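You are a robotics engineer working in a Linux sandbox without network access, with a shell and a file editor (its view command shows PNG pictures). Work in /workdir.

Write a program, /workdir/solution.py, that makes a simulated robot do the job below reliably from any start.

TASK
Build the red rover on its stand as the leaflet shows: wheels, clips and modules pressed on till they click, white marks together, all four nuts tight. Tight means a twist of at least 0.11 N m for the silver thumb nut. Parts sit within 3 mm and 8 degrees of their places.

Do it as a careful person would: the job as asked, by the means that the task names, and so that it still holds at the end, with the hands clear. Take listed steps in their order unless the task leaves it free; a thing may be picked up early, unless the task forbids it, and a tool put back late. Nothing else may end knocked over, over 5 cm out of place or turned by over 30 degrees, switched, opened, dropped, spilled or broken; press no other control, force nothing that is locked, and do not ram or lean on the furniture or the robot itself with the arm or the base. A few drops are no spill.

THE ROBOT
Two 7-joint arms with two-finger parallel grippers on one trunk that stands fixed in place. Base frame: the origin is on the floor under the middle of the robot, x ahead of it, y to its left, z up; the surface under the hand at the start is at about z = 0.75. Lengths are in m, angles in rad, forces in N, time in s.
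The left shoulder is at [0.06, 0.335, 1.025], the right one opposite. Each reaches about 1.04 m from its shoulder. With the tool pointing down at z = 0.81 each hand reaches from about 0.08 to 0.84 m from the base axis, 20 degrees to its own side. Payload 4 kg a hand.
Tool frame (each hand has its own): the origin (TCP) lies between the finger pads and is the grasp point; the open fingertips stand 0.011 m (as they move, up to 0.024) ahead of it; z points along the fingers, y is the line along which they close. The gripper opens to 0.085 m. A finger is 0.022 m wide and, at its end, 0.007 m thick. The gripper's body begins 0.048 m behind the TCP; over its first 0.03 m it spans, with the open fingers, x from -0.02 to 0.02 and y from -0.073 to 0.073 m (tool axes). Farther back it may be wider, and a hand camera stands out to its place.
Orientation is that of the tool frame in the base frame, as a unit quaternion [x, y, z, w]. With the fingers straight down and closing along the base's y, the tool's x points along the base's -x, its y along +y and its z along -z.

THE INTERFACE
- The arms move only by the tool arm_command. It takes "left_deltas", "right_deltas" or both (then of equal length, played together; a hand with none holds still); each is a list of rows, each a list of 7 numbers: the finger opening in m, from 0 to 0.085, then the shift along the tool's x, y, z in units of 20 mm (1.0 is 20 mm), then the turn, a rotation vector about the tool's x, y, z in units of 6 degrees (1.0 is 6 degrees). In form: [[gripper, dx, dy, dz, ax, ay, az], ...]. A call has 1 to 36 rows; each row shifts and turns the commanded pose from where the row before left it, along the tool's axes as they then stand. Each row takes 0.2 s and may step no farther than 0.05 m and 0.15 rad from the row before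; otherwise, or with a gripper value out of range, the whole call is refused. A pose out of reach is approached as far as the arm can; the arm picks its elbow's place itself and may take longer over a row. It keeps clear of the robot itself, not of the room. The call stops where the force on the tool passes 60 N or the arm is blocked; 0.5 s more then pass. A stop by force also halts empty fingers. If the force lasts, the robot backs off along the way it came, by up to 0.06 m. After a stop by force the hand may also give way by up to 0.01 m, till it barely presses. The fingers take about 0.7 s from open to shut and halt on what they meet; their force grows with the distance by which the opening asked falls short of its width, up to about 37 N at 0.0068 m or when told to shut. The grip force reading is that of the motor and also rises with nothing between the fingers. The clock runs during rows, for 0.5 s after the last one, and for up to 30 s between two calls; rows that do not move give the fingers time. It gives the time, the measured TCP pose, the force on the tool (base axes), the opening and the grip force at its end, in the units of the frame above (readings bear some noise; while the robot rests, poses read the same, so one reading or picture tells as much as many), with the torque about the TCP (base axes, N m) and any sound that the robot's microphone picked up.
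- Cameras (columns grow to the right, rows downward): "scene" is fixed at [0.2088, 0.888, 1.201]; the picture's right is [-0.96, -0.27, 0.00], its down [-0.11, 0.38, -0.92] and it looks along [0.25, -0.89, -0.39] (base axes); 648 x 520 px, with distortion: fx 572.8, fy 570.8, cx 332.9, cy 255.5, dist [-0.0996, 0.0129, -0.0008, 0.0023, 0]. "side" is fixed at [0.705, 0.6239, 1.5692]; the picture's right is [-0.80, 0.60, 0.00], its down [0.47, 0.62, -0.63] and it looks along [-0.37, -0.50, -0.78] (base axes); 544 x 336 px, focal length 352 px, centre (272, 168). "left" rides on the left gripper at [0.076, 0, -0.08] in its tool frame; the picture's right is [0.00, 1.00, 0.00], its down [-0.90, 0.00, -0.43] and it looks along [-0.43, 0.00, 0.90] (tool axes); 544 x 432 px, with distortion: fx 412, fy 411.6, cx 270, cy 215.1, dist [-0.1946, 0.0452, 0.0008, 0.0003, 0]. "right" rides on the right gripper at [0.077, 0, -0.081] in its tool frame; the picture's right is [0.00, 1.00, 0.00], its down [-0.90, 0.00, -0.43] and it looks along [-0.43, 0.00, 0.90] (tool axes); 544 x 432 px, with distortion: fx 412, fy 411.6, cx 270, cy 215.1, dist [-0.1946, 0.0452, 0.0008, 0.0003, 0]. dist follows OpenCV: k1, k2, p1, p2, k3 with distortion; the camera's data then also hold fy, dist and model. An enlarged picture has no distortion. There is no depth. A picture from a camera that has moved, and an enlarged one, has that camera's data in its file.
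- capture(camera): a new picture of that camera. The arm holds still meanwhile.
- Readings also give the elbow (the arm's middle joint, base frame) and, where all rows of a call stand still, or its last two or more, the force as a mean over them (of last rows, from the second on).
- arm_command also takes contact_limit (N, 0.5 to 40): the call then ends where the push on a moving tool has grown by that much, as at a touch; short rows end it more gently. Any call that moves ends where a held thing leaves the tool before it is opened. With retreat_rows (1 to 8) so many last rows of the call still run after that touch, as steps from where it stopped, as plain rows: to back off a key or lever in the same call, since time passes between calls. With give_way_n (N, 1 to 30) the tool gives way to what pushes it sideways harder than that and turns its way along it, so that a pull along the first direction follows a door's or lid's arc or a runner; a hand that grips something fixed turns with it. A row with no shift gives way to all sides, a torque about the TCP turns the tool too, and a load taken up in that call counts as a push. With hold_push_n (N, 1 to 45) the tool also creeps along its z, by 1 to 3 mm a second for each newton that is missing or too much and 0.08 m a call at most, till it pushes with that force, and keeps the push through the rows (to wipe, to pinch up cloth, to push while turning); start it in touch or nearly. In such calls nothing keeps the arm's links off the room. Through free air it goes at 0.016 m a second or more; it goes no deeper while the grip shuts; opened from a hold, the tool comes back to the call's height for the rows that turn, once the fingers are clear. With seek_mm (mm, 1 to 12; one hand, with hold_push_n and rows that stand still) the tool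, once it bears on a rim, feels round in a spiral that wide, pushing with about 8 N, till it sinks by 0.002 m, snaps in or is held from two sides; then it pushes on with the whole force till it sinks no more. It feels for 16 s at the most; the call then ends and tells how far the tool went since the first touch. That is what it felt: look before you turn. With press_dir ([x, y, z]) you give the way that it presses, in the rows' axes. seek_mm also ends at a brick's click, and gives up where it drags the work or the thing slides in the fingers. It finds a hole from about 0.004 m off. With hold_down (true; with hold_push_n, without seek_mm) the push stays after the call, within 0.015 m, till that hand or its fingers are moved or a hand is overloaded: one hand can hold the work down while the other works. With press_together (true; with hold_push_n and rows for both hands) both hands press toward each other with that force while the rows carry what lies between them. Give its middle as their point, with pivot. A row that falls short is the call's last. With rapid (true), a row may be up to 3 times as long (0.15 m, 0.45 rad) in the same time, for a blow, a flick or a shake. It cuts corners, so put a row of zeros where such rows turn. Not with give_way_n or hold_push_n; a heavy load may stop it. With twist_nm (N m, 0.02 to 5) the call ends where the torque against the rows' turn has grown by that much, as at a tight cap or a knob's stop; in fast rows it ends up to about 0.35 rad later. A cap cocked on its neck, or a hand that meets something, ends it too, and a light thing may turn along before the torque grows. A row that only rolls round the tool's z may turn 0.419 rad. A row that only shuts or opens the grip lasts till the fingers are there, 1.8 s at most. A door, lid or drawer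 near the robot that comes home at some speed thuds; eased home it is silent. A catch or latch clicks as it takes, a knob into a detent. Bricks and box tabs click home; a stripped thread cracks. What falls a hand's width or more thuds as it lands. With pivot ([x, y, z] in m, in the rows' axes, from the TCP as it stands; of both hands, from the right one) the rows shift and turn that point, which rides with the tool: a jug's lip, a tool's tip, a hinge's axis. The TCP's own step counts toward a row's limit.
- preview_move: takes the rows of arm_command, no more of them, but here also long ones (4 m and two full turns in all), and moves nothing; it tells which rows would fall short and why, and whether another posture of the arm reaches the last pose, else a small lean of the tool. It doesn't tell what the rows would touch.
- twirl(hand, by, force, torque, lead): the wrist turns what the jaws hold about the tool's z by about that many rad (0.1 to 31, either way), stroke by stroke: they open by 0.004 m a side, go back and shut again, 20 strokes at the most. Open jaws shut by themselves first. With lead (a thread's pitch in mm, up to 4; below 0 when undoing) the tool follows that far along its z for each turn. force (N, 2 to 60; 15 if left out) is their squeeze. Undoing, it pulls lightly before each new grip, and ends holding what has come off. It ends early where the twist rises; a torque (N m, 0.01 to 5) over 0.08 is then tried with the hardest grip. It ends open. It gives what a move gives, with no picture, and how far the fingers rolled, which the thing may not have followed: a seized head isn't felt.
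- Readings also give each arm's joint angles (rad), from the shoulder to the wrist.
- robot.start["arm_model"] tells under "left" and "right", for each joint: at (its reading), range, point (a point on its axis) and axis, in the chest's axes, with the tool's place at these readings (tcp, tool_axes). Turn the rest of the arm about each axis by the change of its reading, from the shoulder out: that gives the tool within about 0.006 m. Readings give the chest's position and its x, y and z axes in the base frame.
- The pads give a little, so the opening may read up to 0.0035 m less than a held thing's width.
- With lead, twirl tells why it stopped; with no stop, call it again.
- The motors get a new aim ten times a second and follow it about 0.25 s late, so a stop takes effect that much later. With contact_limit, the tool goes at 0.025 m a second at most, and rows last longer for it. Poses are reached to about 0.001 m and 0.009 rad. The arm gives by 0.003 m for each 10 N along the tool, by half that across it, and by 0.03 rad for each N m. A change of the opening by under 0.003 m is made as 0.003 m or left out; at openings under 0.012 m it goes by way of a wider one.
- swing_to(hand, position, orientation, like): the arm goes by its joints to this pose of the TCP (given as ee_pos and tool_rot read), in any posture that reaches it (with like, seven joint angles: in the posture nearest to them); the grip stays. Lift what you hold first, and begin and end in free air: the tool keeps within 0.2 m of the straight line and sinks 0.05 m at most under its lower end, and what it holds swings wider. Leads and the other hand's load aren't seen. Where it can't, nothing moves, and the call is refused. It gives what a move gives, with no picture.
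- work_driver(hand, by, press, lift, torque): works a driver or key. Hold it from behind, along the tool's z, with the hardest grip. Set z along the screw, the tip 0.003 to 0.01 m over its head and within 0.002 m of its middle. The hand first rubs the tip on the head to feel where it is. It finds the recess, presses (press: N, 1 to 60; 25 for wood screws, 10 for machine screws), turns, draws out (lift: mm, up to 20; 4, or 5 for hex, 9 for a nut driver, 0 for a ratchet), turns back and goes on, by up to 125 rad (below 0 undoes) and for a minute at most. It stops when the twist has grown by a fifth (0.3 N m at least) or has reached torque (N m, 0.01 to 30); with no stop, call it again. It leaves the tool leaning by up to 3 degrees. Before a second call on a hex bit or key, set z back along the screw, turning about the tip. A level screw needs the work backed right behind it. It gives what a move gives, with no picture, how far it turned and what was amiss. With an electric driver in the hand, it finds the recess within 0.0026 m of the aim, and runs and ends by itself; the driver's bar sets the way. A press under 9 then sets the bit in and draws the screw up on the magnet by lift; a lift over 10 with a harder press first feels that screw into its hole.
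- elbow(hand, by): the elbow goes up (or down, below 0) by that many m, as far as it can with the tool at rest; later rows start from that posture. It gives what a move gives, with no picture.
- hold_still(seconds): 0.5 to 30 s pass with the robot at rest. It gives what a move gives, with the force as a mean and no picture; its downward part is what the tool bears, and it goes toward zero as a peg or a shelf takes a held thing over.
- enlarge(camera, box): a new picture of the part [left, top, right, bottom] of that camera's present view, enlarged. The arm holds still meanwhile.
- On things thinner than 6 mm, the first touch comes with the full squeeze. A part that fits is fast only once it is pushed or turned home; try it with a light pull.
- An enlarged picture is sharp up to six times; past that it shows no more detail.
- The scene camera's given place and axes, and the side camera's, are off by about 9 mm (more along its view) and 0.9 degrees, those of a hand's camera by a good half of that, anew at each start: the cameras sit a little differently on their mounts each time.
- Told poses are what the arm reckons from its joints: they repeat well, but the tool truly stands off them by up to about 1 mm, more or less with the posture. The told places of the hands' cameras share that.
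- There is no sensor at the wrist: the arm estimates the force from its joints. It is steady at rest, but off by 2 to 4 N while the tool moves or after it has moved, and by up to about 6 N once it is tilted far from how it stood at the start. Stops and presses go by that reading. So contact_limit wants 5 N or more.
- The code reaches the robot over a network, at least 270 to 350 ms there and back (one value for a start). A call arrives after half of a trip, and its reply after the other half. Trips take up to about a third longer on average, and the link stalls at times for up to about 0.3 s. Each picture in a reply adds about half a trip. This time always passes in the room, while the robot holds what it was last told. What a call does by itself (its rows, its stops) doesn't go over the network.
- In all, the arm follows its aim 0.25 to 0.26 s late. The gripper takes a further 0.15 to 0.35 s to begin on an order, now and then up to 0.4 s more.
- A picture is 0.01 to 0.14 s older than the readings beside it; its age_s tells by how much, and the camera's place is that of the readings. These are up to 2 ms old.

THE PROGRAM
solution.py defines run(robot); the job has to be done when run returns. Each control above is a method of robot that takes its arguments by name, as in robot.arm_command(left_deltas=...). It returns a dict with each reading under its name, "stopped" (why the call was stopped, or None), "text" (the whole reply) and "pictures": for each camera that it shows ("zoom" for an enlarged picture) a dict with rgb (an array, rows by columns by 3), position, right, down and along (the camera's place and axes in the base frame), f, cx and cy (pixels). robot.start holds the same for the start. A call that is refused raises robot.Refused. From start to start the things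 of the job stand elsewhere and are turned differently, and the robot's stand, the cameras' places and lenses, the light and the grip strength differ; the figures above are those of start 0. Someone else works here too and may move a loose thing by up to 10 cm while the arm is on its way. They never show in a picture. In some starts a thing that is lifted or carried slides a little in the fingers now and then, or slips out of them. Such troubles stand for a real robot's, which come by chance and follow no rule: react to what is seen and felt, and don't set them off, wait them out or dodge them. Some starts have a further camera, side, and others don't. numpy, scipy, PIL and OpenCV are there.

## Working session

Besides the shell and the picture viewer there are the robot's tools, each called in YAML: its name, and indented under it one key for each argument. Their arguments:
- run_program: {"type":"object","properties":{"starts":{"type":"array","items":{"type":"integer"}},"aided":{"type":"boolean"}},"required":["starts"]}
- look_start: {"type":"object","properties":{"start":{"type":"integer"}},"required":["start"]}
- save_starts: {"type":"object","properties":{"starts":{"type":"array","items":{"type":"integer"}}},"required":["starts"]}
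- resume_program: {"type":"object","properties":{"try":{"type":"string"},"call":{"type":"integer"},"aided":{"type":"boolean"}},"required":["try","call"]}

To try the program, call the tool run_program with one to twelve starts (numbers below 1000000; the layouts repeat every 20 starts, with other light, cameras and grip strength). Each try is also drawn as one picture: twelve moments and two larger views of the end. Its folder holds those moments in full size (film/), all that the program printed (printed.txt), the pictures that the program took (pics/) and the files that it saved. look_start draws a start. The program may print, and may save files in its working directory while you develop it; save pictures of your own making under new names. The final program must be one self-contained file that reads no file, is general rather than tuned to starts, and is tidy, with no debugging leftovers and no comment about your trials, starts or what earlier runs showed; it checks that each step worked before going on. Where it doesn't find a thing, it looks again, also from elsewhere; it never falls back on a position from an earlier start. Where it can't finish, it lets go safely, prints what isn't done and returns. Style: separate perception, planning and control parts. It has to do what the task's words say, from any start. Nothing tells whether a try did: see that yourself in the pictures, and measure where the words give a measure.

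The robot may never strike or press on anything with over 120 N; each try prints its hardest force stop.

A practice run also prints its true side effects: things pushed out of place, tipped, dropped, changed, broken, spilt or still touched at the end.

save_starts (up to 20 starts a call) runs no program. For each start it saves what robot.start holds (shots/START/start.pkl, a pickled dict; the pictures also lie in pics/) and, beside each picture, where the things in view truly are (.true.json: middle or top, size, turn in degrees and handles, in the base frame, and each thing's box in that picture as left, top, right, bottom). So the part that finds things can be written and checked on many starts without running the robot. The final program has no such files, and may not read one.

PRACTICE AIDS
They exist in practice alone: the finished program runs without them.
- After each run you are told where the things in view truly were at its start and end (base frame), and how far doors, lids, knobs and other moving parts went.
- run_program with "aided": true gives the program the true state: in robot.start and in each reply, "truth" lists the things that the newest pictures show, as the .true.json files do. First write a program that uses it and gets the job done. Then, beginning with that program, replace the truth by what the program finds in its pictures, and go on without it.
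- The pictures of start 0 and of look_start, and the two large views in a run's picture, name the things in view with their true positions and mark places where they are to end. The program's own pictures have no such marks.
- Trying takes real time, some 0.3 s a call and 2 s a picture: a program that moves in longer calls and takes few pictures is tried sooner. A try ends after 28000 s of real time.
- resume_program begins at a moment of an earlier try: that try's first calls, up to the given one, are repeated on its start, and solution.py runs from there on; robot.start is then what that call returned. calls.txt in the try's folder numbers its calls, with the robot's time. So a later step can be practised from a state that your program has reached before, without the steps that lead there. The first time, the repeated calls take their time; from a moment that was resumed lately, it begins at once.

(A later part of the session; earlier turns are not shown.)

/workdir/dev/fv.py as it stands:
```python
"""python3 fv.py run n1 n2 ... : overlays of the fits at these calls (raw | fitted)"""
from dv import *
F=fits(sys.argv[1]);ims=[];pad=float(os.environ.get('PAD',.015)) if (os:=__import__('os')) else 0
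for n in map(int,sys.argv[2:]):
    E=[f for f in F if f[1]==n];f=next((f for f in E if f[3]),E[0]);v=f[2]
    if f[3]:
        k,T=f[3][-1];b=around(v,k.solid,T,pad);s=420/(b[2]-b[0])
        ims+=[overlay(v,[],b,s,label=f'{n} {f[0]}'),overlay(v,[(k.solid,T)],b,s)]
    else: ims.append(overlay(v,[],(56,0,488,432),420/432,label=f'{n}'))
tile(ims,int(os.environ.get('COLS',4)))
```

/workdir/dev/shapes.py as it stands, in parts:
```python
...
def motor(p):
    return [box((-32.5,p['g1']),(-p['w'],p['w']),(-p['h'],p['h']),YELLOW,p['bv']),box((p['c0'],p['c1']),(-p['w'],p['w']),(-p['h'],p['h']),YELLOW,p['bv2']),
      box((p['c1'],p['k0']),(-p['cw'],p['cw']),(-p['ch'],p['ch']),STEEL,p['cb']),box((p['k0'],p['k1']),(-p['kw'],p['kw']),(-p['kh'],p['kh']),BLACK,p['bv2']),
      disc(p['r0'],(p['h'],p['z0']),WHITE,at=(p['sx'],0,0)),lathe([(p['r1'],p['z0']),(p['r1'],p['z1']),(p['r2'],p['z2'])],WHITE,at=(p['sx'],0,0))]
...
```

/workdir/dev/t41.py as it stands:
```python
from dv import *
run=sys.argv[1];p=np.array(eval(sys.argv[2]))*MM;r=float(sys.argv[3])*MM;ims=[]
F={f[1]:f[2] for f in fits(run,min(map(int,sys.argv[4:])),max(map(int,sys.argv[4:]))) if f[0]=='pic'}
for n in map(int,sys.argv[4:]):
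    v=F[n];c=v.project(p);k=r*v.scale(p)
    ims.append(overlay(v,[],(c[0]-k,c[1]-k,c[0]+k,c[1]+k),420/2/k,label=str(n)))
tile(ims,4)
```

```bash
cd /workdir && sed -n '283,392p' runs/024_start32/log.txt | grep -v "swing\|err" | cut -c1-210
```

```text
=== wheel seat [-55.   66.   11.2] R cost 1.7 w56 open[68.2 64.2] 45v>45^ from [ 389.8 -201.9  754.8] to [ 515.  -146.6  791.5] (1s)
257 arm_c R x1 op85 d[0. 0. 0.] t682 p[ 299.9 -549.9 1099.9] F[0.2 0.3 0.2] w84.8 g0   
260 captu R pic52   
   sight wheel 0.69 [  0.4   0.3   0.3  -0.3  -0.4 -56.2]
261 arm_c R x1 op68 d[0. 0. 0.] t690 p[ 393.1 -211.1  855.9] F[-0.7 -0.6 -0.9] w68.0 g0   
262 arm_c R x1 op68 d[17.2  0.4 17.4] t692 p[ 392.  -211.5  831.2] F[-0.7 -1.3  0.2] w68.0 g0   
263 arm_c R x2 op68 d[35.  -0.7 35.3] t694 p[ 393.1 -210.7  782.1] F[-0.9  1.  -1.2] w68.0 g0 {'contact_limit': 8.0}  
264 arm_c R x1 op0 d[0. 0. 0.] t696 p[ 392.8 -211.   782.7] F[-0.9 -1.3  3. ] w56.0 g40   
265 arm_c R x2 op0 d[-53.   -0.2 -53.1] t698 p[ 392.8 -211.1  857.9] F[ 0.7 -0.2 -3.3] w56.0 g41   
269 arm_c R x1 op0 d[-18.3   0.   18.6] t710 p[ 514.2 -187.7  831.4] F[ 0.5 -0.6 -2.4] w56.0 g41   
## DROP wheel end [ 514.2 -171.   821.7]
270 arm_c R x1 op64 d[0. 0. 0.] t711 p[ 515.4 -188.2  831.6] F[ 0.2 -0.3 -1.5] w64.8 g0   
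271 arm_c R x1 op0 d[0. 0. 0.] t713 p[ 515.4 -188.2  831.7] F[ 0.2 -0.3 -1.4] w0.0 g31   
273 arm_c R x2 op0 d[ 28.3  -0.2 -28.3] t716 p[ 514.9 -187.7  872. ] F[ 0.3 -0.8 -1.7] w0.0 g31   
## Trying again: the wheel has left the fingers.
274 arm_c R x1 op85 d[0. 0. 0.] t718 p[ 514.8 -188.1  871.4] F[-0.5 -0.9 -1.9] w85.2 g0   
277 captu R pic53   
280 captu R pic54   
283 captu R pic55   
   inspect wheel 0.07 [ 0.2 -0.8 -0.1  3.5 -0.  -2.3]
   inspect wheel 0.10 [-0.   0.2  0.1 -0.6 -0.  -2.8]
   find wheel  near  | 0.73 [ 518.5 -213.7  765.6] up[-0. -0.  1.] 1s
=== wheel seat [-55.   66.   11.2] R cost 1.7 w56 open[68.2 64.2] 45v>45^ from [ 518.5 -213.7  754.6] to [ 515.  -146.6  791.5] (0s)
286 captu R pic56   
   sight wheel 0.72 [-0.1 -0.2  0.4 -1.  -0.3 20.4]
287 arm_c R x1 op68 d[0. 0. 0.] t747 p[ 518.6 -223.5  856.1] F[-0.8  0.3 -1.7] w68.4 g0   
288 arm_c R x1 op68 d[17.5 -0.4 17.3] t748 p[ 519.4 -223.7  831.5] F[-2.1 -0.6 -2.5] w68.4 g0   
289 arm_c R x2 op68 d[35.3  0.4 35.4] t751 p[ 519.1 -223.5  781.6] F[-2.9 -1.1 -0.6] w68.4 g0 {'contact_limit': 8.0}  
290 arm_c R x1 op0 d[0. 0. 0.] t753 p[ 518.3 -223.4  781.4] F[-1.3 -1.6 -1.4] w56.0 g40   
291 arm_c R x2 op0 d[-52.7   0.5 -53.3] t755 p[ 518.6 -223.7  857.1] F[-1.4 -0.5 -1.2] w56.0 g40   
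293 arm_c R x1 op0 d[-17.8  -0.2  17.9] t767 p[ 514.9 -186.5  830.7] F[-0.7 -2.1 -1.6] w56.0 g41   
   holder z [ 0.  -2.6 -9.7] x [10. -0.  0.] gap 59
294 arm_c L x1 op0 d[0. 0. 0.] t769 p[ 299.5  549.1 1099.8] F[ 0.7 -2.6 -0.4] w0.0 g30   
296 arm_c L x2 op0 d[ -0.3 -15.4  57.6] t775 p[511.3 -75.2 819.1] F[ 1.2 -1.2 -0.3] w0.0 g30   
297 arm_c L x1 op0 d[ 0.4 -5.3 18.4] t777 p[511.7 -74.9 804.8] F[ 1.8 -0.9 -1. ] w0.0 g30 {'contact_limit': 10.0} stopped in row 1: TOUCH 
298 arm_c L x8 op0 d[0. 0. 0.] t779 p[511.5 -75.1 804.5] F[-7.5 16.6 39.2] w0.0 g29 {'hold_push_n': 40.0, 'press_dir': [-0.14, -0.05, 0.99], 'hold_down': 1.0}  
300 captu R pic57   
   held wheel 0.63 tool axes [ 0.1 -0.1  0.1  1.9  3.4 -2.6]
   seat [ 0.3  0.4  0.3 -0.2  0.3 -0.9]
301 arm_c R x2 op0 d[-21.7   1.2  21.2] t784 p[ 516.1 -186.5  800.8] F[-0.4  0.5 -1.4] w56.0 g41   
303 captu R pic58   
   held wheel 0.63 tool axes [ 0.   0.   0.  -0.2  1.9 -0.3]
   seat [ 0.3  0.2  0.3 -0.2 -0.2 -0.3]
304 arm_c R x1 op0 d[ 0.7 -0.6 -0.5] t787 p[ 515.8 -186.7  802.2] F[-0.4 -0.2 -2.6] w56.0 g40   
305 arm_c R x1 op0 d[10.9 -0.1 10.8] t789 p[ 515.4 -182.3  801.6] F[-0.2 -0.1 -2.6] w56.0 g40 {'contact_limit': 10.0} stopped in row 1: TOUCH 
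306 arm_c R x3 op0 d[0. 0. 0.] t790 p[ 515.8 -182.2  802. ] F[ -2.8 -12.4  -2. ] w56.0 g41 {'hold_push_n': 12.0, 'press_dir': [0.72, -0.01, 0.7]}  
308 arm_c R x1 op0 d[ 7.7 -0.1  7.6] t793 p[ 516.6 -182.5  801.8] F[-2.3 -3.2 -1.7] w56.0 g40 {'contact_limit': 10.0} stopped in row 1: TOUCH 
309 arm_c R x3 op0 d[0. 0. 0.] t794 p[ 516.4 -182.4  802.3] F[ -2.7 -11.6  -1.7] w56.0 g41 {'hold_push_n': 12.0, 'press_dir': [0.71, -0.0, 0.7]}  
   FIT wheel False missing 10.1 off [  0.9 -10.1   1.1]
311 arm_c R x1 op0 d[-2.8  0.  -2.7] t797 p[ 516.5 -186.1  802.2] F[-0.4  0.5 -2. ] w56.0 g41   
313 captu R pic59   
   held wheel 0.62 tool axes [-0.   0.   0.  -0.4  1.1 -0.1]
   seat [ 0.6 -0.7 -0.1 -0.1 -0.9  2.1]
314 arm_c R x1 op0 d[-1.1 -0.5 -0.3] t800 p[ 516.4 -187.5  802. ] F[-1.  -0.2 -1.1] w56.0 g41   
315 arm_c R x1 op0 d[11.  0. 11.] t802 p[ 516.1 -182.6  802.1] F[-0.4 -2.5 -0.2] w56.0 g41 {'contact_limit': 10.0} stopped in row 1: TOUCH 
316 arm_c R x3 op0 d[0. 0. 0.] t803 p[ 516.2 -182.4  802. ] F[ -2.2 -11.3   1.8] w56.0 g40 {'hold_push_n': 12.0, 'press_dir': [0.71, -0.0, 0.7]}  
318 arm_c R x1 op0 d[ 7.5 -0.1  7.4] t806 p[ 516.9 -183.   802.2] F[-1.9 -0.8 -0.9] w56.0 g40 {'contact_limit': 10.0} stopped in row 1: TOUCH 
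319 arm_c R x3 op0 d[0. 0. 0.] t807 p[ 516.9 -182.7  802.2] F[ -3.4 -12.7   1.3] w56.0 g40 {'hold_push_n': 12.0, 'press_dir': [0.71, -0.0, 0.7]}  
321 arm_c R x3 op0 d[0. 0. 0.] t826 p[ 515.4 -167.4  807.9] F[ -1.3 -11.   -0.6] w55.6 g40 {'hold_push_n': 12.0, 'press_dir': [0.72, -0.01, 0.69], 'seek_mm': 3.0}  the right tool went since the first touch: [-0
   FIT wheel False missing -5.8 off [-0.4  5.8  6.7]
324 arm_c R x1 op0 d[-15.    0.1 -12.9] t830 p[ 515.3 -186.5  809.1] F[-2.  -0.7 -2. ] w55.6 g40   
326 arm_c L x2 op0 d[  0.3  19.5 -72.4] t832 p[511.5 -75.4 879.8] F[ 1.3 -1.1 -0.7] w0.0 g29   
329 arm_c R x2 op0 d[ 32.6   1.4 -37.9] t840 p[ 515.5 -187.4  858.5] F[-0.7 -0.9 -1.6] w55.6 g40   
331 arm_c R x1 op0 d[22.2  0.4 22.2] t852 p[ 518.4 -223.4  826.9] F[-1.3 -0.4 -1.5] w55.6 g40   
333 captu R pic60   
   held wheel 0.52 tool axes [ -0.2   0.   -0.1   3.  -59.6  -3. ]
334 arm_c R x2 op0 d[29.7 -1.2 34.6] t857 p[ 519.5 -221.9  781.8] F[-1.7 -0.7  2.6] w55.6 g40 {'contact_limit': 8.0}  
335 arm_c R x1 op68 d[0. 0. 0.] t858 p[ 519.3 -221.9  780.8] F[-0.9  0.4 -1.2] w68.8 g0   
336 arm_c R x2 op68 d[-49.7   0.6 -56.1] t860 p[ 519.4 -222.3  856.9] F[-1.3 -1.4 -2. ] w68.8 g0   
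## Trying again: the wheel would not go in.
=== clip seat [-36.  46.   0.] R cost 1.4 w26 open[37.6 33.6] 0>0 from [ 496.  -126.6  780.3] to [ 496.  -126.6  780.3] (0s)
337 arm_c R x1 op85 d[0. 0. 0.] t861 p[ 519.3 -222.   856.1] F[-0.5 -1.7 -1.8] w85.2 g0   
340 captu R pic61   
   sight clip 0.22 [ 0.1 -0.7 -0.3 30.4 15.5 54. ]
## Trying again: the clip is not where it was.
343 captu R pic62   
346 captu R pic63   
349 captu R pic64   
```

```bash
cd /workdir/dev && export OMP_NUM_THREADS=1 && PAD=.005 COLS=4 python3 fv.py 024_start32 260 286 303 340 && cp ../view/a.png ../view/b.png && python3 t41.py 024_start32 496,-126,805 50 343 346 349 
```

```text
(no output)
```

View /workdir/view/b.png

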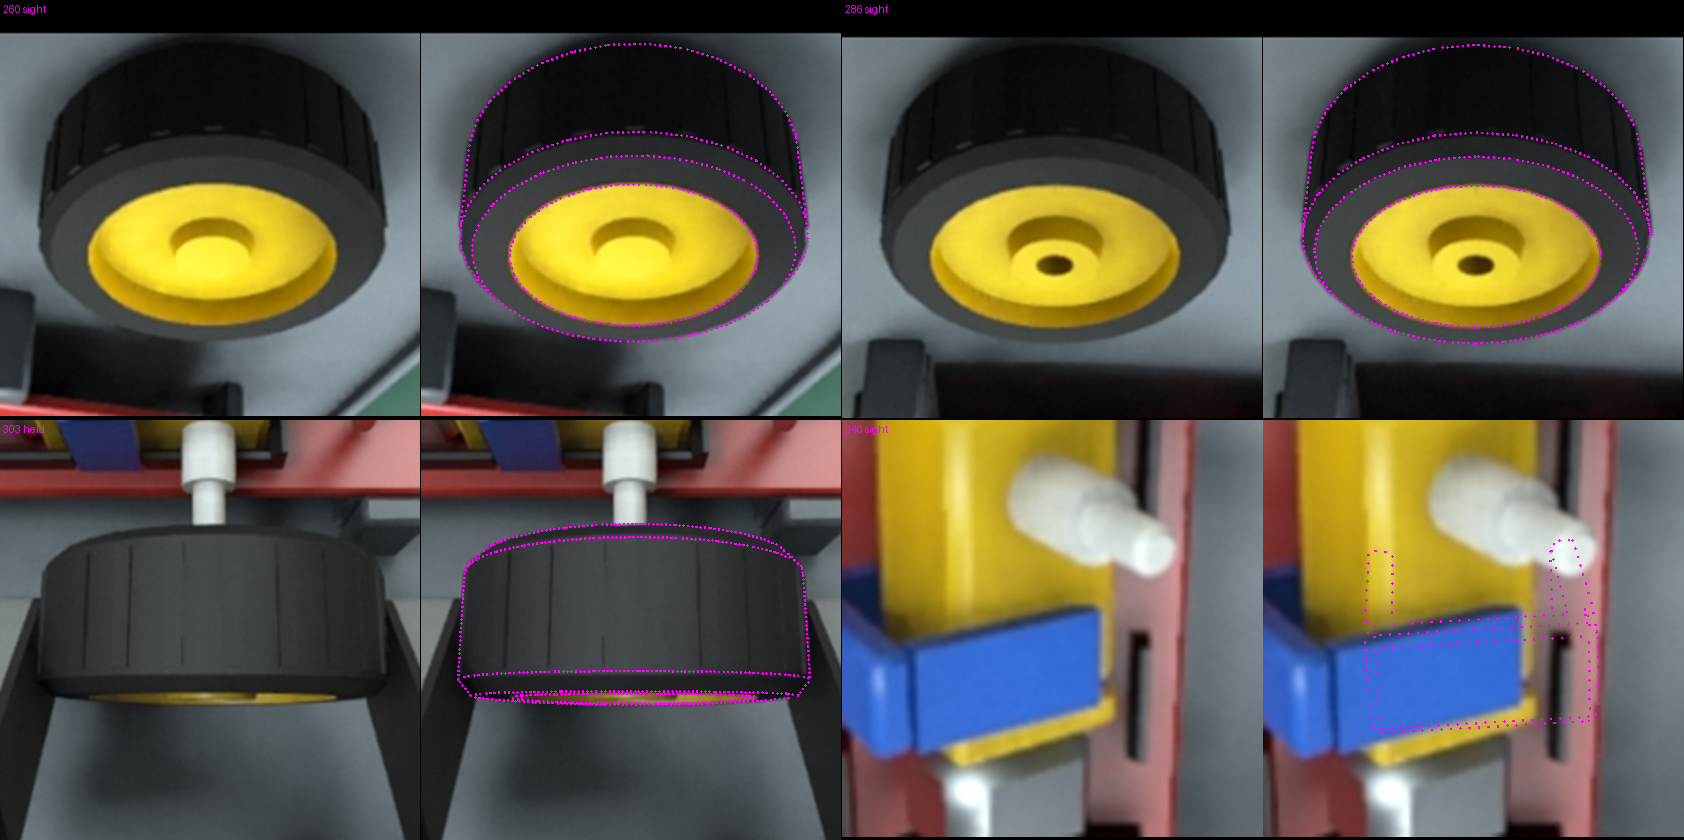

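View /workdir/view/a.png

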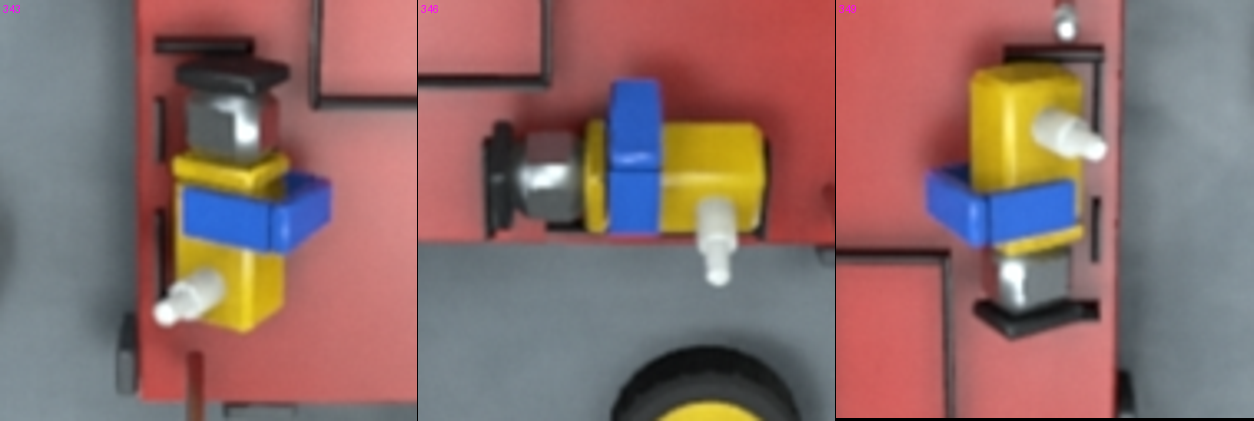

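```bash
cd /workdir
cat src/e_kinematics.py; grep -n "REFUSED" runs/02[24]*/log.txt | cut -c1-120 | awk -F: '{print $1}' | uniq -c
```

```text
from d_search import *


# ======================================================================================
# Planning: reach and routes
# ======================================================================================

DOWN = np.diag([-1.0, 1.0, -1.0])
ROW_SHIFT, ROW_TURN = 0.04, 0.13
WIDE_BERTH = 12


def upright_tool(yaw, tilt=0.0):
    """Fingers down, leaning by `tilt` the way that the hand's camera looks, which is `yaw`."""
    return rot(yaw * Z) @ rot(-tilt * Y) @ DOWN


def backed_off(T, distance):
    return shifted(T, -distance * T[:3, 2])


def straight(A, B, shift=ROW_SHIFT, angle=ROW_TURN):
    """Poses from A (left out) to B."""
    twist = twist_between(A, B)
    count = max(1, math.ceil(np.linalg.norm(twist[:3]) / shift), math.ceil(np.linalg.norm(twist[3:]) / angle))
    return [nudged(A, twist * (i + 1) / count) for i in range(count)]


class Chain:
    """The kinematics of one arm, worked for many postures at once."""

    EASY = np.array([0, 0.5, 0, 1.4, 0, 1.2, 0])
    SWIVEL, ROLL = 2, 6

    def __init__(self, model, chest):
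        self.at, self.limits = np.array(model["at"]), np.array(model["range"])
        self.limits[3, 0], self.limits[5, 0] = 0.25, 0.1
        self.points = apply(chest, model["point"])
        self.side = np.sign(self.points[0, 1])
        self.axes = np.array([unit(chest[:3, :3] @ axis) for axis in model["axis"]])
        self.skews = np.array([np.cross(np.eye(3), axis) for axis in self.axes])
        u, _, vt = np.linalg.svd(np.transpose(model["tool_axes"]))
        self.tool = chest @ pose(model["tcp"], u @ vt)

    def forward(self, q):
        """Tool poses, and a point and the axis of each joint."""
        angles = (np.atleast_2d(q) - self.at)[..., None, None]
        turns = np.eye(3) + np.sin(angles) * self.skews + (1 - np.cos(angles)) * (self.skews @ self.skews)
        R, t = np.eye(3), np.zeros(3)
        points, axes = np.empty((2, len(angles), 7, 3))
        for j in range(7):
            points[:, j], axes[:, j] = R @ self.points[j] + t, R @ self.axes[j]
            R = R @ turns[:, j]
            t = points[:, j] - R @ self.points[j]
        T = np.tile(np.eye(4), (len(angles), 1, 1))
        T[:, :3, :3], T[:, :3, 3] = R @ self.tool[:3, :3], R @ self.tool[:3, 3] + t
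        return T, points, axes

    def solve(self, goals):
        """Elbow-up postures for these tool poses, and their strain (inf where out of reach)."""
        goals = np.reshape(goals, (-1, 4, 4))
        q = np.tile(self.EASY, (len(goals), 1))
        for _ in range(22):
            T, points, axes = self.forward(q)
            error = np.c_[goals[:, :3, 3] - T[:, :3, 3], 0.3 * cross(T[:, :3, 2], goals[:, :3, 2])]
            swings = axes - (axes * T[:, None, :3, 2]).sum(2, keepdims=True) * T[:, None, :3, 2]
            J = np.concatenate([cross(axes, T[:, None, :3, 3] - points), 0.3 * swings], 2)
            J[:, [self.SWIVEL, self.ROLL]] = 0
            step = np.linalg.solve(J @ J.transpose(0, 2, 1) + 2e-4 * np.eye(7), J @ error[..., None])[..., 0]
            q = np.clip(q + step / np.maximum(1, np.abs(step).max(1) / 0.45)[:, None], *self.limits.T)
        T, points, axes = self.forward(q)
        q[:, self.ROLL] = np.arctan2((cross(T[:, :3, 0], goals[:, :3, 0]) * axes[:, self.ROLL]).sum(1),
                                     (T[:, :3, 0] * goals[:, :3, 0]).sum(1))
        room = np.minimum(q - self.limits[:, 0], self.limits[:, 1] - q)
        ahead, across = points[:, 5, 0], -self.side * points[:, 5, 1]
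        strain = (ramp(room, 0.55, 0.1) ** 2).sum(1) + ramp(ahead, 0.22, 0.14) + ramp(across, 0.1, 0.36)
        usable = (np.linalg.norm(error, axis=1) < 0.002) & (room.min(1) > 0.1) & (ahead > 0.14) & (across < 0.36)
        return q, np.where(usable, strain, np.inf)

    def sweep(self, q_from, q_to):
        """Tool poses on the way by the joints from one posture to another."""
        change = q_to - q_from
        count = 2 + int(np.abs(change) @ [35, 35, 20, 28, 14, 18, 7])
        return self.forward(q_from + np.linspace(0, 1, count)[:, None] * change)[0]


@functools.lru_cache(200)
def stamp(solid, pose_bytes):
    """The first cell that a placed solid covers on a millimetre grid, and its heights from there on."""
    T = np.frombuffer(pose_bytes).reshape(4, 4)
    cells = apply(T, solid.vertices)[:, :2] / MM
    low, high = np.floor(cells.min(0)).astype(int), np.ceil(cells.max(0)).astype(int)
    return low, solid.tops(T, *(np.arange(a, b + 1) * MM for a, b in zip(low, high)))


class Relief:
    """The height of things on a millimetre grid, widened by each of several margins.

    What clears the relief at some pose also clears it all the way straight up from there.
    """

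    MARGINS = np.array([0, 1, 2, 4, 7, WIDE_BERTH])
    KERNELS = [cv2.getStructuringElement(shape, (3, 3)) for shape in (cv2.MORPH_CROSS, cv2.MORPH_RECT)]

    def __init__(self, things, floor=-1.0):
        stamps = [stamp(solid, np.ascontiguousarray(T).tobytes()) for solid, T in things]
        border = self.MARGINS[-1] + 1
        self.corner = np.min([low for low, _ in stamps], 0) - border
        self.size = np.max([low + tops.shape for low, tops in stamps], 0) + border - self.corner
        heights = np.full(self.size, floor, np.float32)
        for low, tops in stamps:
            i, j = low - self.corner
            patch = heights[i:i + tops.shape[0], j:j + tops.shape[1]]
            np.maximum(patch, tops, out=patch)
        self.layers = [heights]
        for margin in range(1, border):
            heights = cv2.dilate(heights, self.KERNELS[margin % 2]) + np.float32(MM)
            if margin in self.MARGINS:
                self.layers.append(heights)

    def room(self, cloud, poses):
        """For each pose of a cloud of points, the widest margin that it keeps (mm); -1 if it keeps none."""
        poses, cloud = np.float32(poses).reshape(-1, 4, 4), np.float32(cloud.T)
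        rooms = np.full(len(poses), self.MARGINS[-1])
        for first in range(0, len(poses), 64):
            world = poses[first:first + 64, :3, :3] @ cloud + poses[first:first + 64, :3, 3:]
            i, j = (np.clip(world[:, k] * 1000 + np.float32(0.5 - self.corner[k]), 0, self.size[k] - 1).astype(np.int32)
                    for k in (0, 1))
            cells, z = (i * int(self.size[1]) + j).ravel(), world[:, 2].ravel()
            close = np.flatnonzero(z <= self.layers[-1].ravel()[cells])
            for layer, kept in zip(self.layers[::-1], [*self.MARGINS[-2::-1], -1]):
                close = close[z[close] <= layer.ravel()[cells[close]]]
                rooms[first + close // cloud.shape[1]] = kept
        return rooms

    def hand_room(self, opening, tools):
        """The same for the hand, whose body is given a wider berth than its fingers."""
        rooms = self.room(finger_cloud(round(opening / MM)), tools)
        left = rooms >= 0
        body = self.room(BODY_CLOUD, np.reshape(tools, (-1, 4, 4))[left])
        rooms[left] = np.minimum(rooms[left], np.where(body < self.MARGINS[-1], body - 3, body))
        return rooms


@functools.cache
def finger_cloud(opening_mm):
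    solid = fingers(opening_mm)
    fine = solid.skin(2.5 * MM)
    return np.vstack([solid.skin(6 * MM), fine[fine[:, 2] > solid.high[2] - 8 * MM]])


BODY_CLOUD = np.vstack([PALM.skin(10 * MM), WRIST.skin(22 * MM)])


def route(chain, A, q_from, B, relief, opening, load):
    """Poses, the first over A and the last over B, between which the arm can swing clear of everything."""
    lowest, q_here = min(A[2, 3], B[2, 3]), chain.solve(A)[0][0]
    options = itertools.product((0, 0.015, 0.03, 0.05, 0.075, 0.1, 0.14, 0.19, 0.25),
                                ((1, True), (2, True), (2, False), (4, True), (4, False)))
    for rise, (legs, direct) in sorted(options, key=lambda option: option[0] + 0.035 * option[1][0]):
        ends = np.array([shifted(T, max(0, lowest + rise - T[2, 3]) * Z) for T in (A, B)])
        (q_first, q_last), strain = chain.solve(ends)
        q_first = q_from + wrap(q_first - q_here)
        stops = chain.forward(np.linspace(q_first, q_last, legs + 1))[0]
        axes = slice(0 if direct else 2, 3)
        stops[:, axes, 3] = np.linspace(*ends[:, axes, 3], legs + 1)
        stops[[0, -1]] = ends
        postures, strain = chain.solve(stops)
        postures[0] = q_first
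        if not np.isfinite(strain[int(np.allclose(ends[0], A)):]).all():
            continue
        sweeps = [chain.sweep(a, b) for a, b in zip(postures, postures[1:])]
        if all(swept[:, 2, 3].min() > swept[[0, -1], 2, 3].min() - 0.07
               and relief.hand_room(opening, swept).min() >= WIDE_BERTH
               and (load is None or relief.room(load, swept).min() >= WIDE_BERTH) for swept in sweeps):
            return list(stops)
    return None


def viewpoints(chain, target, distance, yaw, slant):
    """Reachable tool poses whose camera faces the target, those nearest to the wanted view first."""
    askew = math.acos(CAMERA_IN_TOOL[2, 2])
    poses, costs = [], []
    for swing, lean in itertools.product(np.arange(-180, 180, 15) * DEG, np.array([0, -12, 12, 24, 36]) * DEG):
        R = upright_tool(yaw + swing, slant + lean - askew)
        poses.append(pose(target - R @ (CAMERA_IN_TOOL[:3, 3] + distance * CAMERA_IN_TOOL[:3, 2]), R))
        costs.append(abs(swing) + 2 * abs(lean))
    costs = costs + chain.solve(poses)[1]
    return [poses[i] for i in np.argsort(costs) if np.isfinite(costs[i])]
      2 runs/022_start32/log.txt
      1 runs/022_start33/log.txt
     10 runs/022_start34/log.txt
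      2 runs/022_start36/log.txt
      3 runs/022_start37/log.txt
      2 runs/022_start41/log.txt
      1 runs/022_start43/log.txt
     14 runs/024_start31/log.txt
      2 runs/024_start32/log.txt
      1 runs/024_start33/log.txt
      2 runs/024_start34/log.txt
      5 runs/024_start36/log.txt
      1 runs/024_start37/log.txt
      2 runs/024_start41/log.txt
      1 runs/024_start42/log.txt
```

```bash
cd /workdir && n=$(grep -n "REFUSED" runs/024_start31/log.txt | head -1 | cut -d: -f1); sed -n "$((n-14)),$((n+75))p" runs/024_start31/log.txt | grep -v err | cut -c1-170; cat dev/t15.py
```

```text
   find beacon    | 0.61 [ 572.9 -198.8  765.5] up[ 1. -0.  0.] 13s
   find clip    | 0.70 [351.8 -23.7 756.2] up[ 1. -0. -0.] | 0.69 [429.4 226.3 761.3] up[ 1. -0. -0.] 22s
   find spacer    | 0.66 [618.9 250.6 776.4] up[-0. -0.  1.] | 0.64 [534.5 409.7 771.3] up[0. 0. 1.] | 0.62 [433.  379.6 776.3] up[-0. -0.  1.] | 0.60 [622.7 336.6 776.3]
   find nut    | 0.54 [502.8 262.8 762.4] up[-0.  0.  1.] | 0.50 [493.3 444.  757.3] up[0. 0. 1.] | 0.50 [679.4 311.  757.4] up[0. 0. 1.] | 0.49 [400.5 284.5 762.3] up[-0
=== motor seat [-33.5 -46.   11.2] L cost 5.3 w65 open[77. 70.] 45v>45^ from [615.7 125.4 764.9] to [542.7  16.5 791.9] (5s)
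67 swing L t225 p[597.5 128.7 853.2] F[ 2.2 -0.3  0.8] w85.1 g0   
69 captu L pic22   
   sight motor 0.57 [-0.5  0.2 -0.  -0.5 -0.  -2.1]
70 arm_c L x1 op77 d[0. 0. 0.] t229 p[597.7 128.5 853.5] F[1.9 0.  0.9] w77.3 g0   
71 arm_c L x1 op77 d[18.5  0.1 17.6] t230 p[596.7 128.7 827.3] F[ 2.1  0.3 -0.3] w77.3 g0   
72 arm_c L x2 op77 d[34.6  0.5 35.2] t233 p[597.3 128.8 777.5] F[ 0.7 -0.3  2. ] w77.3 g0 {'contact_limit': 8.0}  
73 arm_c L x1 op0 d[0. 0. 0.] t235 p[597.6 129.  778.3] F[1.  0.1 2.2] w64.8 g44   
74 arm_c L x3 op0 d[-70.4  -0.2 -71. ] t237 p[596.9 128.4 878.4] F[ 2.7 -0.7 -0.6] w64.8 g44   
75 swing_to left REFUSED it found no way there; nothing moved
76 swing L t242 p[634.7 284.9 918. ] F[ 1.9 -2.  -0.3] w64.8 g43   
77 swing L t246 p[527.2 310.9 878.3] F[ 2.7  0.5 -2.6] w64.8 g44   
78 swing L t251 p[543.7  29.3 878.1] F[-0.8  1.3  0.2] w64.8 g44   
79 arm_c L x1 op0 d[-18.1   0.1  17.7] t252 p[543.8  29.9 853.2] F[-1.5 -1.1  0.3] w64.8 g44   
81 captu L pic23   
   held motor 0.61 tool axes [-0.2 -0.  -0.2 -0.5  6.4  2.5]
   seat [-0.1 -0.2  0.3 -1.4 -0.4 -1. ]
82 arm_c L x2 op0 d[-20.6  -0.4  21.6] t256 p[543.5  28.6 823. ] F[-2.5  1.2  1.7] w64.8 g44   
84 captu L pic24   
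   held motor 0.61 tool axes [-0.  -0.  -0.   0.8 -0.6  0.4]
   seat [ 0.1  0.2  0.  -1.  -0.7 -0.4]
85 arm_c L x1 op0 d[-0.3 -0.  -0.7] t259 p[544.1  30.1 823. ] F[-1.9  1.1  0.4] w64.8 g44   
86 arm_c L x1 op0 d[-9.5 -0.   9.5] t260 p[544.1  29.4 811.2] F[-1.5  0.4  3.1] w64.8 g43 {'contact_limit': 10.0}  
   FIT motor True missing 0.6 off [0.5 0.1 0.6]
87 arm_c L x1 op70 d[0. 0. 0.] t262 p[543.9  29.5 810.1] F[-2.7  1.3  0.7] w70.7 g0   
88 arm_c L x2 op70 d[ 53.2   0.2 -52.9] t263 p[543.5  29.2 885.4] F[-2.   1.5  0.5] w70.7 g0   
89 arm_c L x1 op85 d[0. 0. 0.] t265 p[543.7  29.2 885.4] F[-2.   1.6  0.5] w85.1 g0   
91 captu L pic25   
   inspect motor 0.54 [ 0.4 -0.   0.4 -0.3  1.3  0.1]
=== motor STAGE R cost 7.5 w65 open[77. 73.] 0>0 from [ 586.6 -131.3  764.8] to [ 734.7 -299.2  759.8] (17s)
92 swing L t288 p[ 300.5  548.7 1098.8] F[ 0.5 -1.  -0.5] w85.1 g0   
93 swing R t292 p[ 588.9 -134.1  856.2] F[1.5 0.1 1.4] w85.1 g0   
95 captu R pic26   
   sight motor 0.59 [ 0.   0.8  0.   0.3 -0.  -4.6]
96 arm_c R x1 op77 d[0. 0. 0.] t296 p[ 588.8 -134.5  856.5] F[1.7 0.2 1.3] w77.3 g0   
97 arm_c R x1 op77 d[ 0.6  0.1 25. ] t296 p[ 588.4 -133.5  831.1] F[ 0.7 -0.6  1.8] w77.3 g0   
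98 arm_c R x2 op77 d[-0.5 -0.2 49.6] t299 p[ 588.2 -135.   781.4] F[-0.5  1.4  1.1] w77.3 g0 {'contact_limit': 8.0}  
99 arm_c R x1 op0 d[0. 0. 0.] t301 p[ 588.5 -134.9  782. ] F[-0.5  1.5  0.9] w64.8 g44   
100 arm_c R x3 op0 d[  -0.1    0.3 -100. ] t303 p[ 588.5 -134.8  881.9] F[0.4 0.3 0.4] w64.8 g43   
101 swing R t307 p[ 627.4 -171.9  881.9] F[0.2 1.5 1. ] w64.8 g44   
## DROP motor mid [ 629.8 -167.7  874.7]
102 arm_c R x1 op73 d[0. 0. 0.] t308 p[ 627.4 -172.   882. ] F[0.4 0.9 1.4] w73.6 g0   
103 arm_c R x1 op0 d[0. 0. 0.] t310 p[ 627.4 -172.   882. ] F[0.2 0.7 1.4] w0.0 g35   
105 arm_c R x2 op0 d[  0.   -0.1 -40. ] t313 p[ 627.2 -172.1  921.6] F[1.  0.7 0.7] w0.0 g36   
## Trying again: the motor has left the fingers.
106 arm_c R x1 op85 d[0. 0. 0.] t315 p[ 627.4 -171.9  922.4] F[0.5 0.4 1.3] w85.1 g0   
107 swing R t322 p[ 579.6 -154.6 1025.8] F[0.3 0.1 0.7] w85.1 g0   
109 captu R pic27   
110 swing R t328 p[ 630.1 -116.2 1026.6] F[0.2 1.  1.1] w85.1 g0   
112 captu R pic28   
113 swing R t336 p[ 681.1 -167.5 1025.9] F[0.6 0.9 1.8] w85.1 g0   
115 captu R pic29   
   inspect motor 0.09 [ 0.4 -0.1 -0.8  0.5 -1.9 -1.4]
   find motor  near  | 0.52 [ 626.5 -166.2  776.9] up[-0.1 -0.   1. ] 9s
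=== motor STAGE R cost 7.4 w22 open[34.4 30.4] 5>0 from [ 627.4 -166.3  767. ] to [ 734.7 -299.2  759.8] (4s)
116 swing R t352 p[ 630.8 -169.2  864.5] F[1.4 1.1 1.8] w85.1 g0   
118 captu R pic30   
   sight motor 0.58 [ 0.1 -0.2  0.8 15.1 -1.2 -5.6]
119 arm_c R x1 op34 d[0. 0. 0.] t357 p[ 630.8 -169.2  864.7] F[1.5 1.1 1.9] w34.0 g0   
120 arm_c R x1 op34 d[ 1.5 -1.4 24. ] t358 p[ 631.7 -169.9  841.6] F[ 0.3 -0.7  2.1] w34.0 g0   
121 arm_c R x2 op34 d[ 4.6 -3.1 50.6] t361 p[ 630.5 -169.9  790. ] F[0.2 0.5 1.6] w34.0 g0 {'contact_limit': 8.0}  
122 arm_c R x1 op0 d[0. 0. 0.] t362 p[ 630.3 -170.   790.7] F[0.3 1.5 1.6] w22.6 g43   
123 arm_c R x3 op0 d[ -7.6   5.  -99.6] t364 p[ 630.2 -170.4  890.5] F[ 1.7  0.8 -0.2] w22.6 g44   
124 swing R t373 p[ 729.2 -295.9  891.2] F[ 1.7 -0.2  1.1] w22.6 g44   
125 arm_c R x2 op0 d[ 0.4  0.2 63.7] t374 p[ 730.3 -296.9  827.4] F[0.4 0.5 0.5] w22.6 g44   
127 captu R pic31   
   held motor 0.56 tool axes [-0.5  0.1 -0.3 -1.6 -9.7 -1.5]
128 arm_c R x2 op0 d[-1.1 -0.3 45.8] t379 p[ 729.3 -296.   782.2] F[0.5 0.7 2.6] w22.6 g44 {'contact_limit': 8.0}  
129 arm_c R x1 op30 d[0. 0. 0.] t380 p[ 729.2 -296.1  781. ] F[1.2 0.2 1. ] w30.3 g0   
130 arm_c R x2 op30 d[  0.8  -0.1 -75. ] t382 p[ 729.2 -296.3  856.2] F[0.6 0.4 0.9] w30.3 g0   
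=== motor seat [-33.5  46.   11.2] R cost 4.1 w65 open[77. 73.] 60^>30v from [ 734.8 -299.1  760.4] to [542.8 -75.5 791.9] (0s)
131 arm_c R x1 op85 d[0. 0. 0.] t384 p[ 729.4 -296.2  856. ] F[0.2 1.2 2.3] w85.1 g0   
132 arm_c R x1 op85 d[  0.2   0.  -14.3] t385 p[ 729.4 -296.   869.8] F[1.9 1.7 1.3] w85.1 g0   
133 swing R t394 p[ 725.6 -315.2  870.3] F[1.5 2.3 2.9] w85.1 g0   
134 arm_c R x1 op85 d[-12.9  -0.3   7.6] t395 p[ 725.7 -314.8  855.1] F[1.6 2.4 4.2] w85.1 g0   
136 captu R pic32   
   sight motor 0.50 [ 0.6  0.1 -0.5  1.6  3.5 -4.6]
137 arm_c R x1 op77 d[0. 0. 0.] t399 p[ 725.5 -314.7  855. ] F[1.9 2.4 4. ] w77.3 g0   
138 arm_c R x1 op77 d[-21.8   0.5  12.7] t400 p[ 726.1 -315.   830. ] F[2.  3.1 3. ] w77.3 g0   
139 arm_c R x2 op77 d[-43.6   0.   25. ] t403 p[ 725.9 -314.7  779.2] F[2.4 1.4 3.3] w77.3 g0 {'contact_limit': 8.0}  
"""offline planning of the whole build on the detected poses"""
from dv import *
def bench_of(n):
    F=pickle.load(open(f'/workdir/dev/seen{n}.pkl','rb'));b=Bench(F[-1])
    for p,T in zip(b.parts,F): p.T=T
    b.leaflet=F[-2]
    st=pickle.load(open(f'/workdir/shots/{n%20}/start.pkl','rb'))
    chains=[Chain(st['arm_model'][s],pose(st['chest position'],np.transpose(st['chest axes']))) for s in('right','left')]
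    return b,chains
def tl(T): return '%.0f'%(math.acos(min(1,-T[2,2]))/DEG)+('^' if T[2,0]>.1 else 'v' if T[2,0]<-.1 else '')
def parkpose(ch): return pose([0.3,0.55*ch.side,1.1],upright_tool((-100 if ch.side>0 else -170)*DEG))
def routes(b,P,m):
    ch,hc=P.chains[m.hand],P.chains[1-m.hand];out=[];name=m.part.kind.name[:5]
    def way(c,A,B,rel,w,load=None): return route(c,A,c.solve(A)[0][0],B,rel,w,load)
    A=m.start@m.grip;rel=P.relief(b.things())
    if not way(ch,parkpose(ch),shifted(A,HOVER*Z),rel,.085): out.append('NOPICK '+name)
    things=b.things(but=m.part);rel=P.relief(things);load=apply(inv(m.grip),m.part.kind.solid.skin(5*MM));tool=m.goal@m.grip
    B=shifted(tool,.04*Z) if not m.seat else shifted(tool,.03*Z-b.chassis[:3,:3]@m.seat.way*(RUN_UP+m.seat.depth))
    if not way(ch,A,B,rel,m.width,load): out.append('NOCARRY '+name)
    if not way(ch,shifted(tool,HOVER*Z),parkpose(ch),P.relief(things+[(m.part.kind.solid,m.goal)]),.085): out.append('NOPARK '+name)
    if m.seat and m.seat.steadied:
        hand=hand_solids(m.width,B)+hand_solids(m.width,tool);T=P.holding_pose(hc,hand)
        if T is None: out.append('NOHOLD '+name)
        else:
            rel=P.relief(things+hand)
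            if not way(hc,parkpose(hc),shifted(T,HOVER*Z),rel,0): out.append('NOHOLDWAY '+name)
            if not way(hc,shifted(T,HOVER*Z),parkpose(hc),rel,0): out.append('NOHOLDBACK '+name)
    return out
def fill(b,P,step,out,brief=True):
    for k in range(12):
        seats=[s for s in step if not b.filling(s)]
        if not seats: return True
        t=time.time();m=P.next_move(seats)
        if m.cost==math.inf:
            out.append('FAIL '+seats[0].kind.name)
            p=next(p for p in b.loose() if p.kind is seats[0].kind);p.T,p.seat=b.place_of(seats[0]),seats[0];continue
        if not brief or m.cost>4.5 or not m.seat: out.append(f"{m.part.kind.name[:5]}{'' if m.seat else '*'} {'RL'[m.hand]} {m.cost:.1f} w{m.width/MM:.0f} {tl(m.start@m.grip)}>{tl(m.goal@m.grip)}"+(f" ({time.time()-t:.0f}s)" if time.time()-t>8 else ''))
        out+=routes(b,P,m)
        m.part.T,m.part.seat=(b.place_of(m.seat) if m.seat else m.goal),m.seat
    out.append('LOOP')
if __name__=='__main__':
  for n in map(int,sys.argv[1:]):
    b,chains=bench_of(n);P=Planner(b,chains);out=[];t0=time.time()
    for step in leaflet_steps(): fill(b,P,step,out)
    print(n,'%.0fs'%(time.time()-t0),' | '.join(out),flush=True)
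  import resource;print('peak',resource.getrusage(resource.RUSAGE_SELF).ru_maxrss/1e3)
```

```bash
cd /workdir && n=$(grep -n "Trying again: swing" runs/024_start31/log.txt | head -1 | cut -d: -f1); sed -n "$((n-22)),$((n+50))p" runs/024_start31/log.txt | grep -v err | cut -c1-170; grep -h "REFUSED" runs/02[124]*/log.txt | cut -d' ' -f2- | sort | uniq -c
```

```text
526 captu L pic96   
   sight spacer 0.63 [ 1.   0.3  0.1 -0.1  0.1  0.1]
527 arm_c L x1 op25 d[0. 0. 0.] t1279 p[623.9 334.9 871.4] F[-0.5 -2.1 -2.2] w24.8 g0   
528 arm_c L x1 op25 d[ 1.1 -0.3 24.5] t1280 p[625.  336.  847.5] F[ 0.8 -1.4 -1.2] w24.8 g0   
529 arm_c L x2 op25 d[-0.6 -0.1 50.6] t1283 p[623.8 335.6 796. ] F[-1.1 -1.1 -1.7] w24.8 g0 {'contact_limit': 8.0}  
530 arm_c L x1 op0 d[0. 0. 0.] t1285 p[624.1 335.7 796.5] F[ 0.5 -1.5 -2.6] w12.6 g44   
531 arm_c L x1 op0 d[ -0.1   0.1 -30. ] t1286 p[624.5 336.1 827.4] F[-0.5 -1.5  0.7] w12.6 g44   
532 swing L t1289 p[423.7 -78.5 911. ] F[-1.8 -1.5 -3.5] w12.6 g44   
   holder z [-2.5  0.8 -9.7] x [ 4.9  8.7 -0.5] gap 34
533 swing_to right REFUSED it found no way there; nothing moved
534 swing R t1293 p[ 535.7 -373.4 1025.5] F[1.7 0.  1. ] w0.0 g34   
535 swing_to right REFUSED it found no way there; nothing moved
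536 swing R t1295 p[ 587.2 -211.7  959.7] F[0.3 0.  1.3] w0.0 g34   
537 swing_to right REFUSED it found no way there; nothing moved
539 swing L t1300 p[624.3 335.8 841.1] F[-0.1 -1.2 -0.8] w12.6 g44   
541 captu L pic97   
   held spacer 0.46 tool axes [ -0.    0.3  -0.    0.9 -10.6  -0.1]
542 arm_c L x2 op0 d[-0.3 -0.1 45.1] t1305 p[624.3 335.8 796.5] F[ 0.1 -1.2  0.9] w12.6 g44 {'contact_limit': 8.0}  
543 arm_c L x1 op25 d[0. 0. 0.] t1306 p[624.3 335.8 796.5] F[ 0.2 -1.3  0.1] w25.2 g0   
544 arm_c L x2 op25 d[  0.3   0.1 -75. ] t1308 p[624.2 335.8 871.7] F[ 0.9 -1.8 -1.7] w25.2 g0   
## Trying again: swing_to was refused for the right arm: it found no way there; nothing moved.
   holder z [ 0.  -2.6 -9.7] x [10. -0.  0.] gap 46
   holder z [-2.5  0.8 -9.7] x [ 8.4  5.1 -1.7] gap 62
=== spacer seat [86. 48.  0.] L cost 0.8 w13 open[25. 21.] 0>0 from [623.8 337.2 797.2] to [423.4 -77.7 822.7] (5s)
545 swing R t1316 p[ 299.9 -550.3 1100.5] F[0.5 0.8 0.4] w0.0 g34   
546 arm_c L x1 op85 d[0. 0. 0.] t1318 p[624.1 335.1 871.2] F[ 1.9 -0.9 -2. ] w85.1 g0   
547 swing L t1323 p[624.9 336.6 871.5] F[ 0.8 -1.2 -2.3] w85.1 g0   
549 captu L pic98   
   sight spacer 0.62 [-0.1  0.2  0.2  1.4  0.2  1.4]
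550 arm_c L x1 op25 d[0. 0. 0.] t1327 p[624.9 336.5 871.6] F[ 0.7 -1.1 -2.3] w25.5 g0   
551 arm_c L x1 op25 d[-0.  -0.2 24.7] t1328 p[625.  336.3 847.7] F[ 1.6  0.4 -1.2] w25.5 g0   
552 arm_c L x2 op25 d[ 0.2 -0.6 50.8] t1331 p[624.3 336.  796.3] F[-0.1 -1.5 -1.3] w25.5 g0 {'contact_limit': 8.0}  
553 arm_c L x1 op0 d[0. 0. 0.] t1332 p[624.2 336.1 796. ] F[-0.1 -2.  -1.9] w12.9 g44   
554 arm_c L x1 op0 d[  0.2  -0.1 -30. ] t1333 p[623.8 336.2 826.3] F[ 1.5 -1.5 -1.3] w12.9 g44   
555 swing L t1340 p[424.3 -78.8 909.8] F[-0.6 -2.  -1.6] w12.9 g44   
   holder z [-2.5  0.8 -9.7] x [ 4.9  8.7 -0.5] gap 34
556 swing_to right REFUSED it found no way there; nothing moved
557 swing R t1343 p[ 535.7 -374.  1025.2] F[ 0.4 -0.1  0.8] w0.0 g34   
558 swing_to right REFUSED it found no way there; nothing moved
559 swing R t1345 p[ 586.8 -211.7  958.9] F[0.5 0.  0.2] w0.0 g34   
560 swing_to right REFUSED it found no way there; nothing moved
562 swing L t1354 p[624.3 336.2 841.2] F[ 1.8 -0.9 -1.8] w12.9 g44   
## DROP spacer end [623.4 337.5 821.6]
563 arm_c L x1 op21 d[0. 0. 0.] t1356 p[624.4 336.1 841.3] F[ 1.9 -0.8 -1.8] w21.5 g0   
564 arm_c L x1 op0 d[0. 0. 0.] t1357 p[624.4 336.1 841.3] F[ 1.8 -0.9 -1.8] w0.0 g35   
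565 arm_c L x2 op0 d[  0.3   0.  -40. ] t1358 p[625.1 336.2 880.6] F[-0.1 -0.9 -2.8] w0.0 g35   
## Trying again: swing_to was refused for the right arm: it found no way there; nothing moved.
566 swing R t1362 p[ 300.8 -549.7 1100.2] F[0.7 0.7 0.5] w0.0 g33   
567 arm_c L x1 op85 d[0. 0. 0.] t1364 p[625.1 336.2 880.7] F[ 0.1 -2.3 -2.2] w85.1 g0   
568 swing L t1368 p[ 579.4  362.2 1025.5] F[-0.4 -1.2  0.3] w85.1 g0   
570 captu L pic99   
571 swing L t1374 p[ 624.4  388.4 1025.1] F[ 0.7 -2.3 -1.6] w85.1 g0   
573 captu L pic100   
574 swing L t1381 p[ 676.2  335.5 1025.4] F[ 0.1 -0.6 -0.6] w85.1 g0   
576 captu L pic101   
   inspect spacer 0.00 [0. 0. 0. 0. 0. 0.]
   find spacer  near  | 0.64 [623.5 337.1 776.3] up[-0. -0.  1.] 1s
   holder z [ 0.  -2.6 -9.7] x [10. -0.  0.] gap 46
   holder z [-2.5  0.8 -9.7] x [ 8.4  5.1 -1.7] gap 62
=== spacer seat [86. 48.  0.] L cost 0.8 w13 open[25. 21.] 0>0 from [623.5 337.1 755.3] to [423.3 -77.7 780.7] (5s)
577 swing L t1392 p[624.4 335.8 871.2] F[ 0.4 -1.4 -0.3] w85.1 g0   
579 captu L pic102   
   sight spacer 0.60 [ 0.2  0.2  0.1 -0.  -0.  -1.7]
580 arm_c L x1 op25 d[0. 0. 0.] t1395 p[624.6 335.9 871.6] F[ 0.2 -1.3 -0.2] w25.2 g0   
581 arm_c L x1 op25 d[ 0.2 -0.2 24.7] t1396 p[624.6 336.1 847.4] F[ 0.  -0.8 -2.5] w25.2 g0   
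582 arm_c L x2 op25 d[ 0.  -0.2 50.5] t1399 p[624.2 336.6 796.4] F[ 0.6 -1.3  0. ] w25.2 g0 {'contact_limit': 8.0}  
583 arm_c L x1 op0 d[0. 0. 0.] t1401 p[624.3 336.6 796.9] F[ 0.6 -1.3  0.4] w12.6 g44   
584 arm_c L x1 op0 d[  0.1   0.  -30. ] t1402 p[624.5 336.3 826. ] F[ 0.8 -0.9 -2.5] w12.6 g43   
585 swing L t1405 p[424.1 -79.3 911.5] F[ 1.2 -0.5 -1. ] w12.6 g44   
     10 swing_to left REFUSED it found no way there; nothing moved
     40 swing_to right REFUSED it found no way there; nothing moved
```

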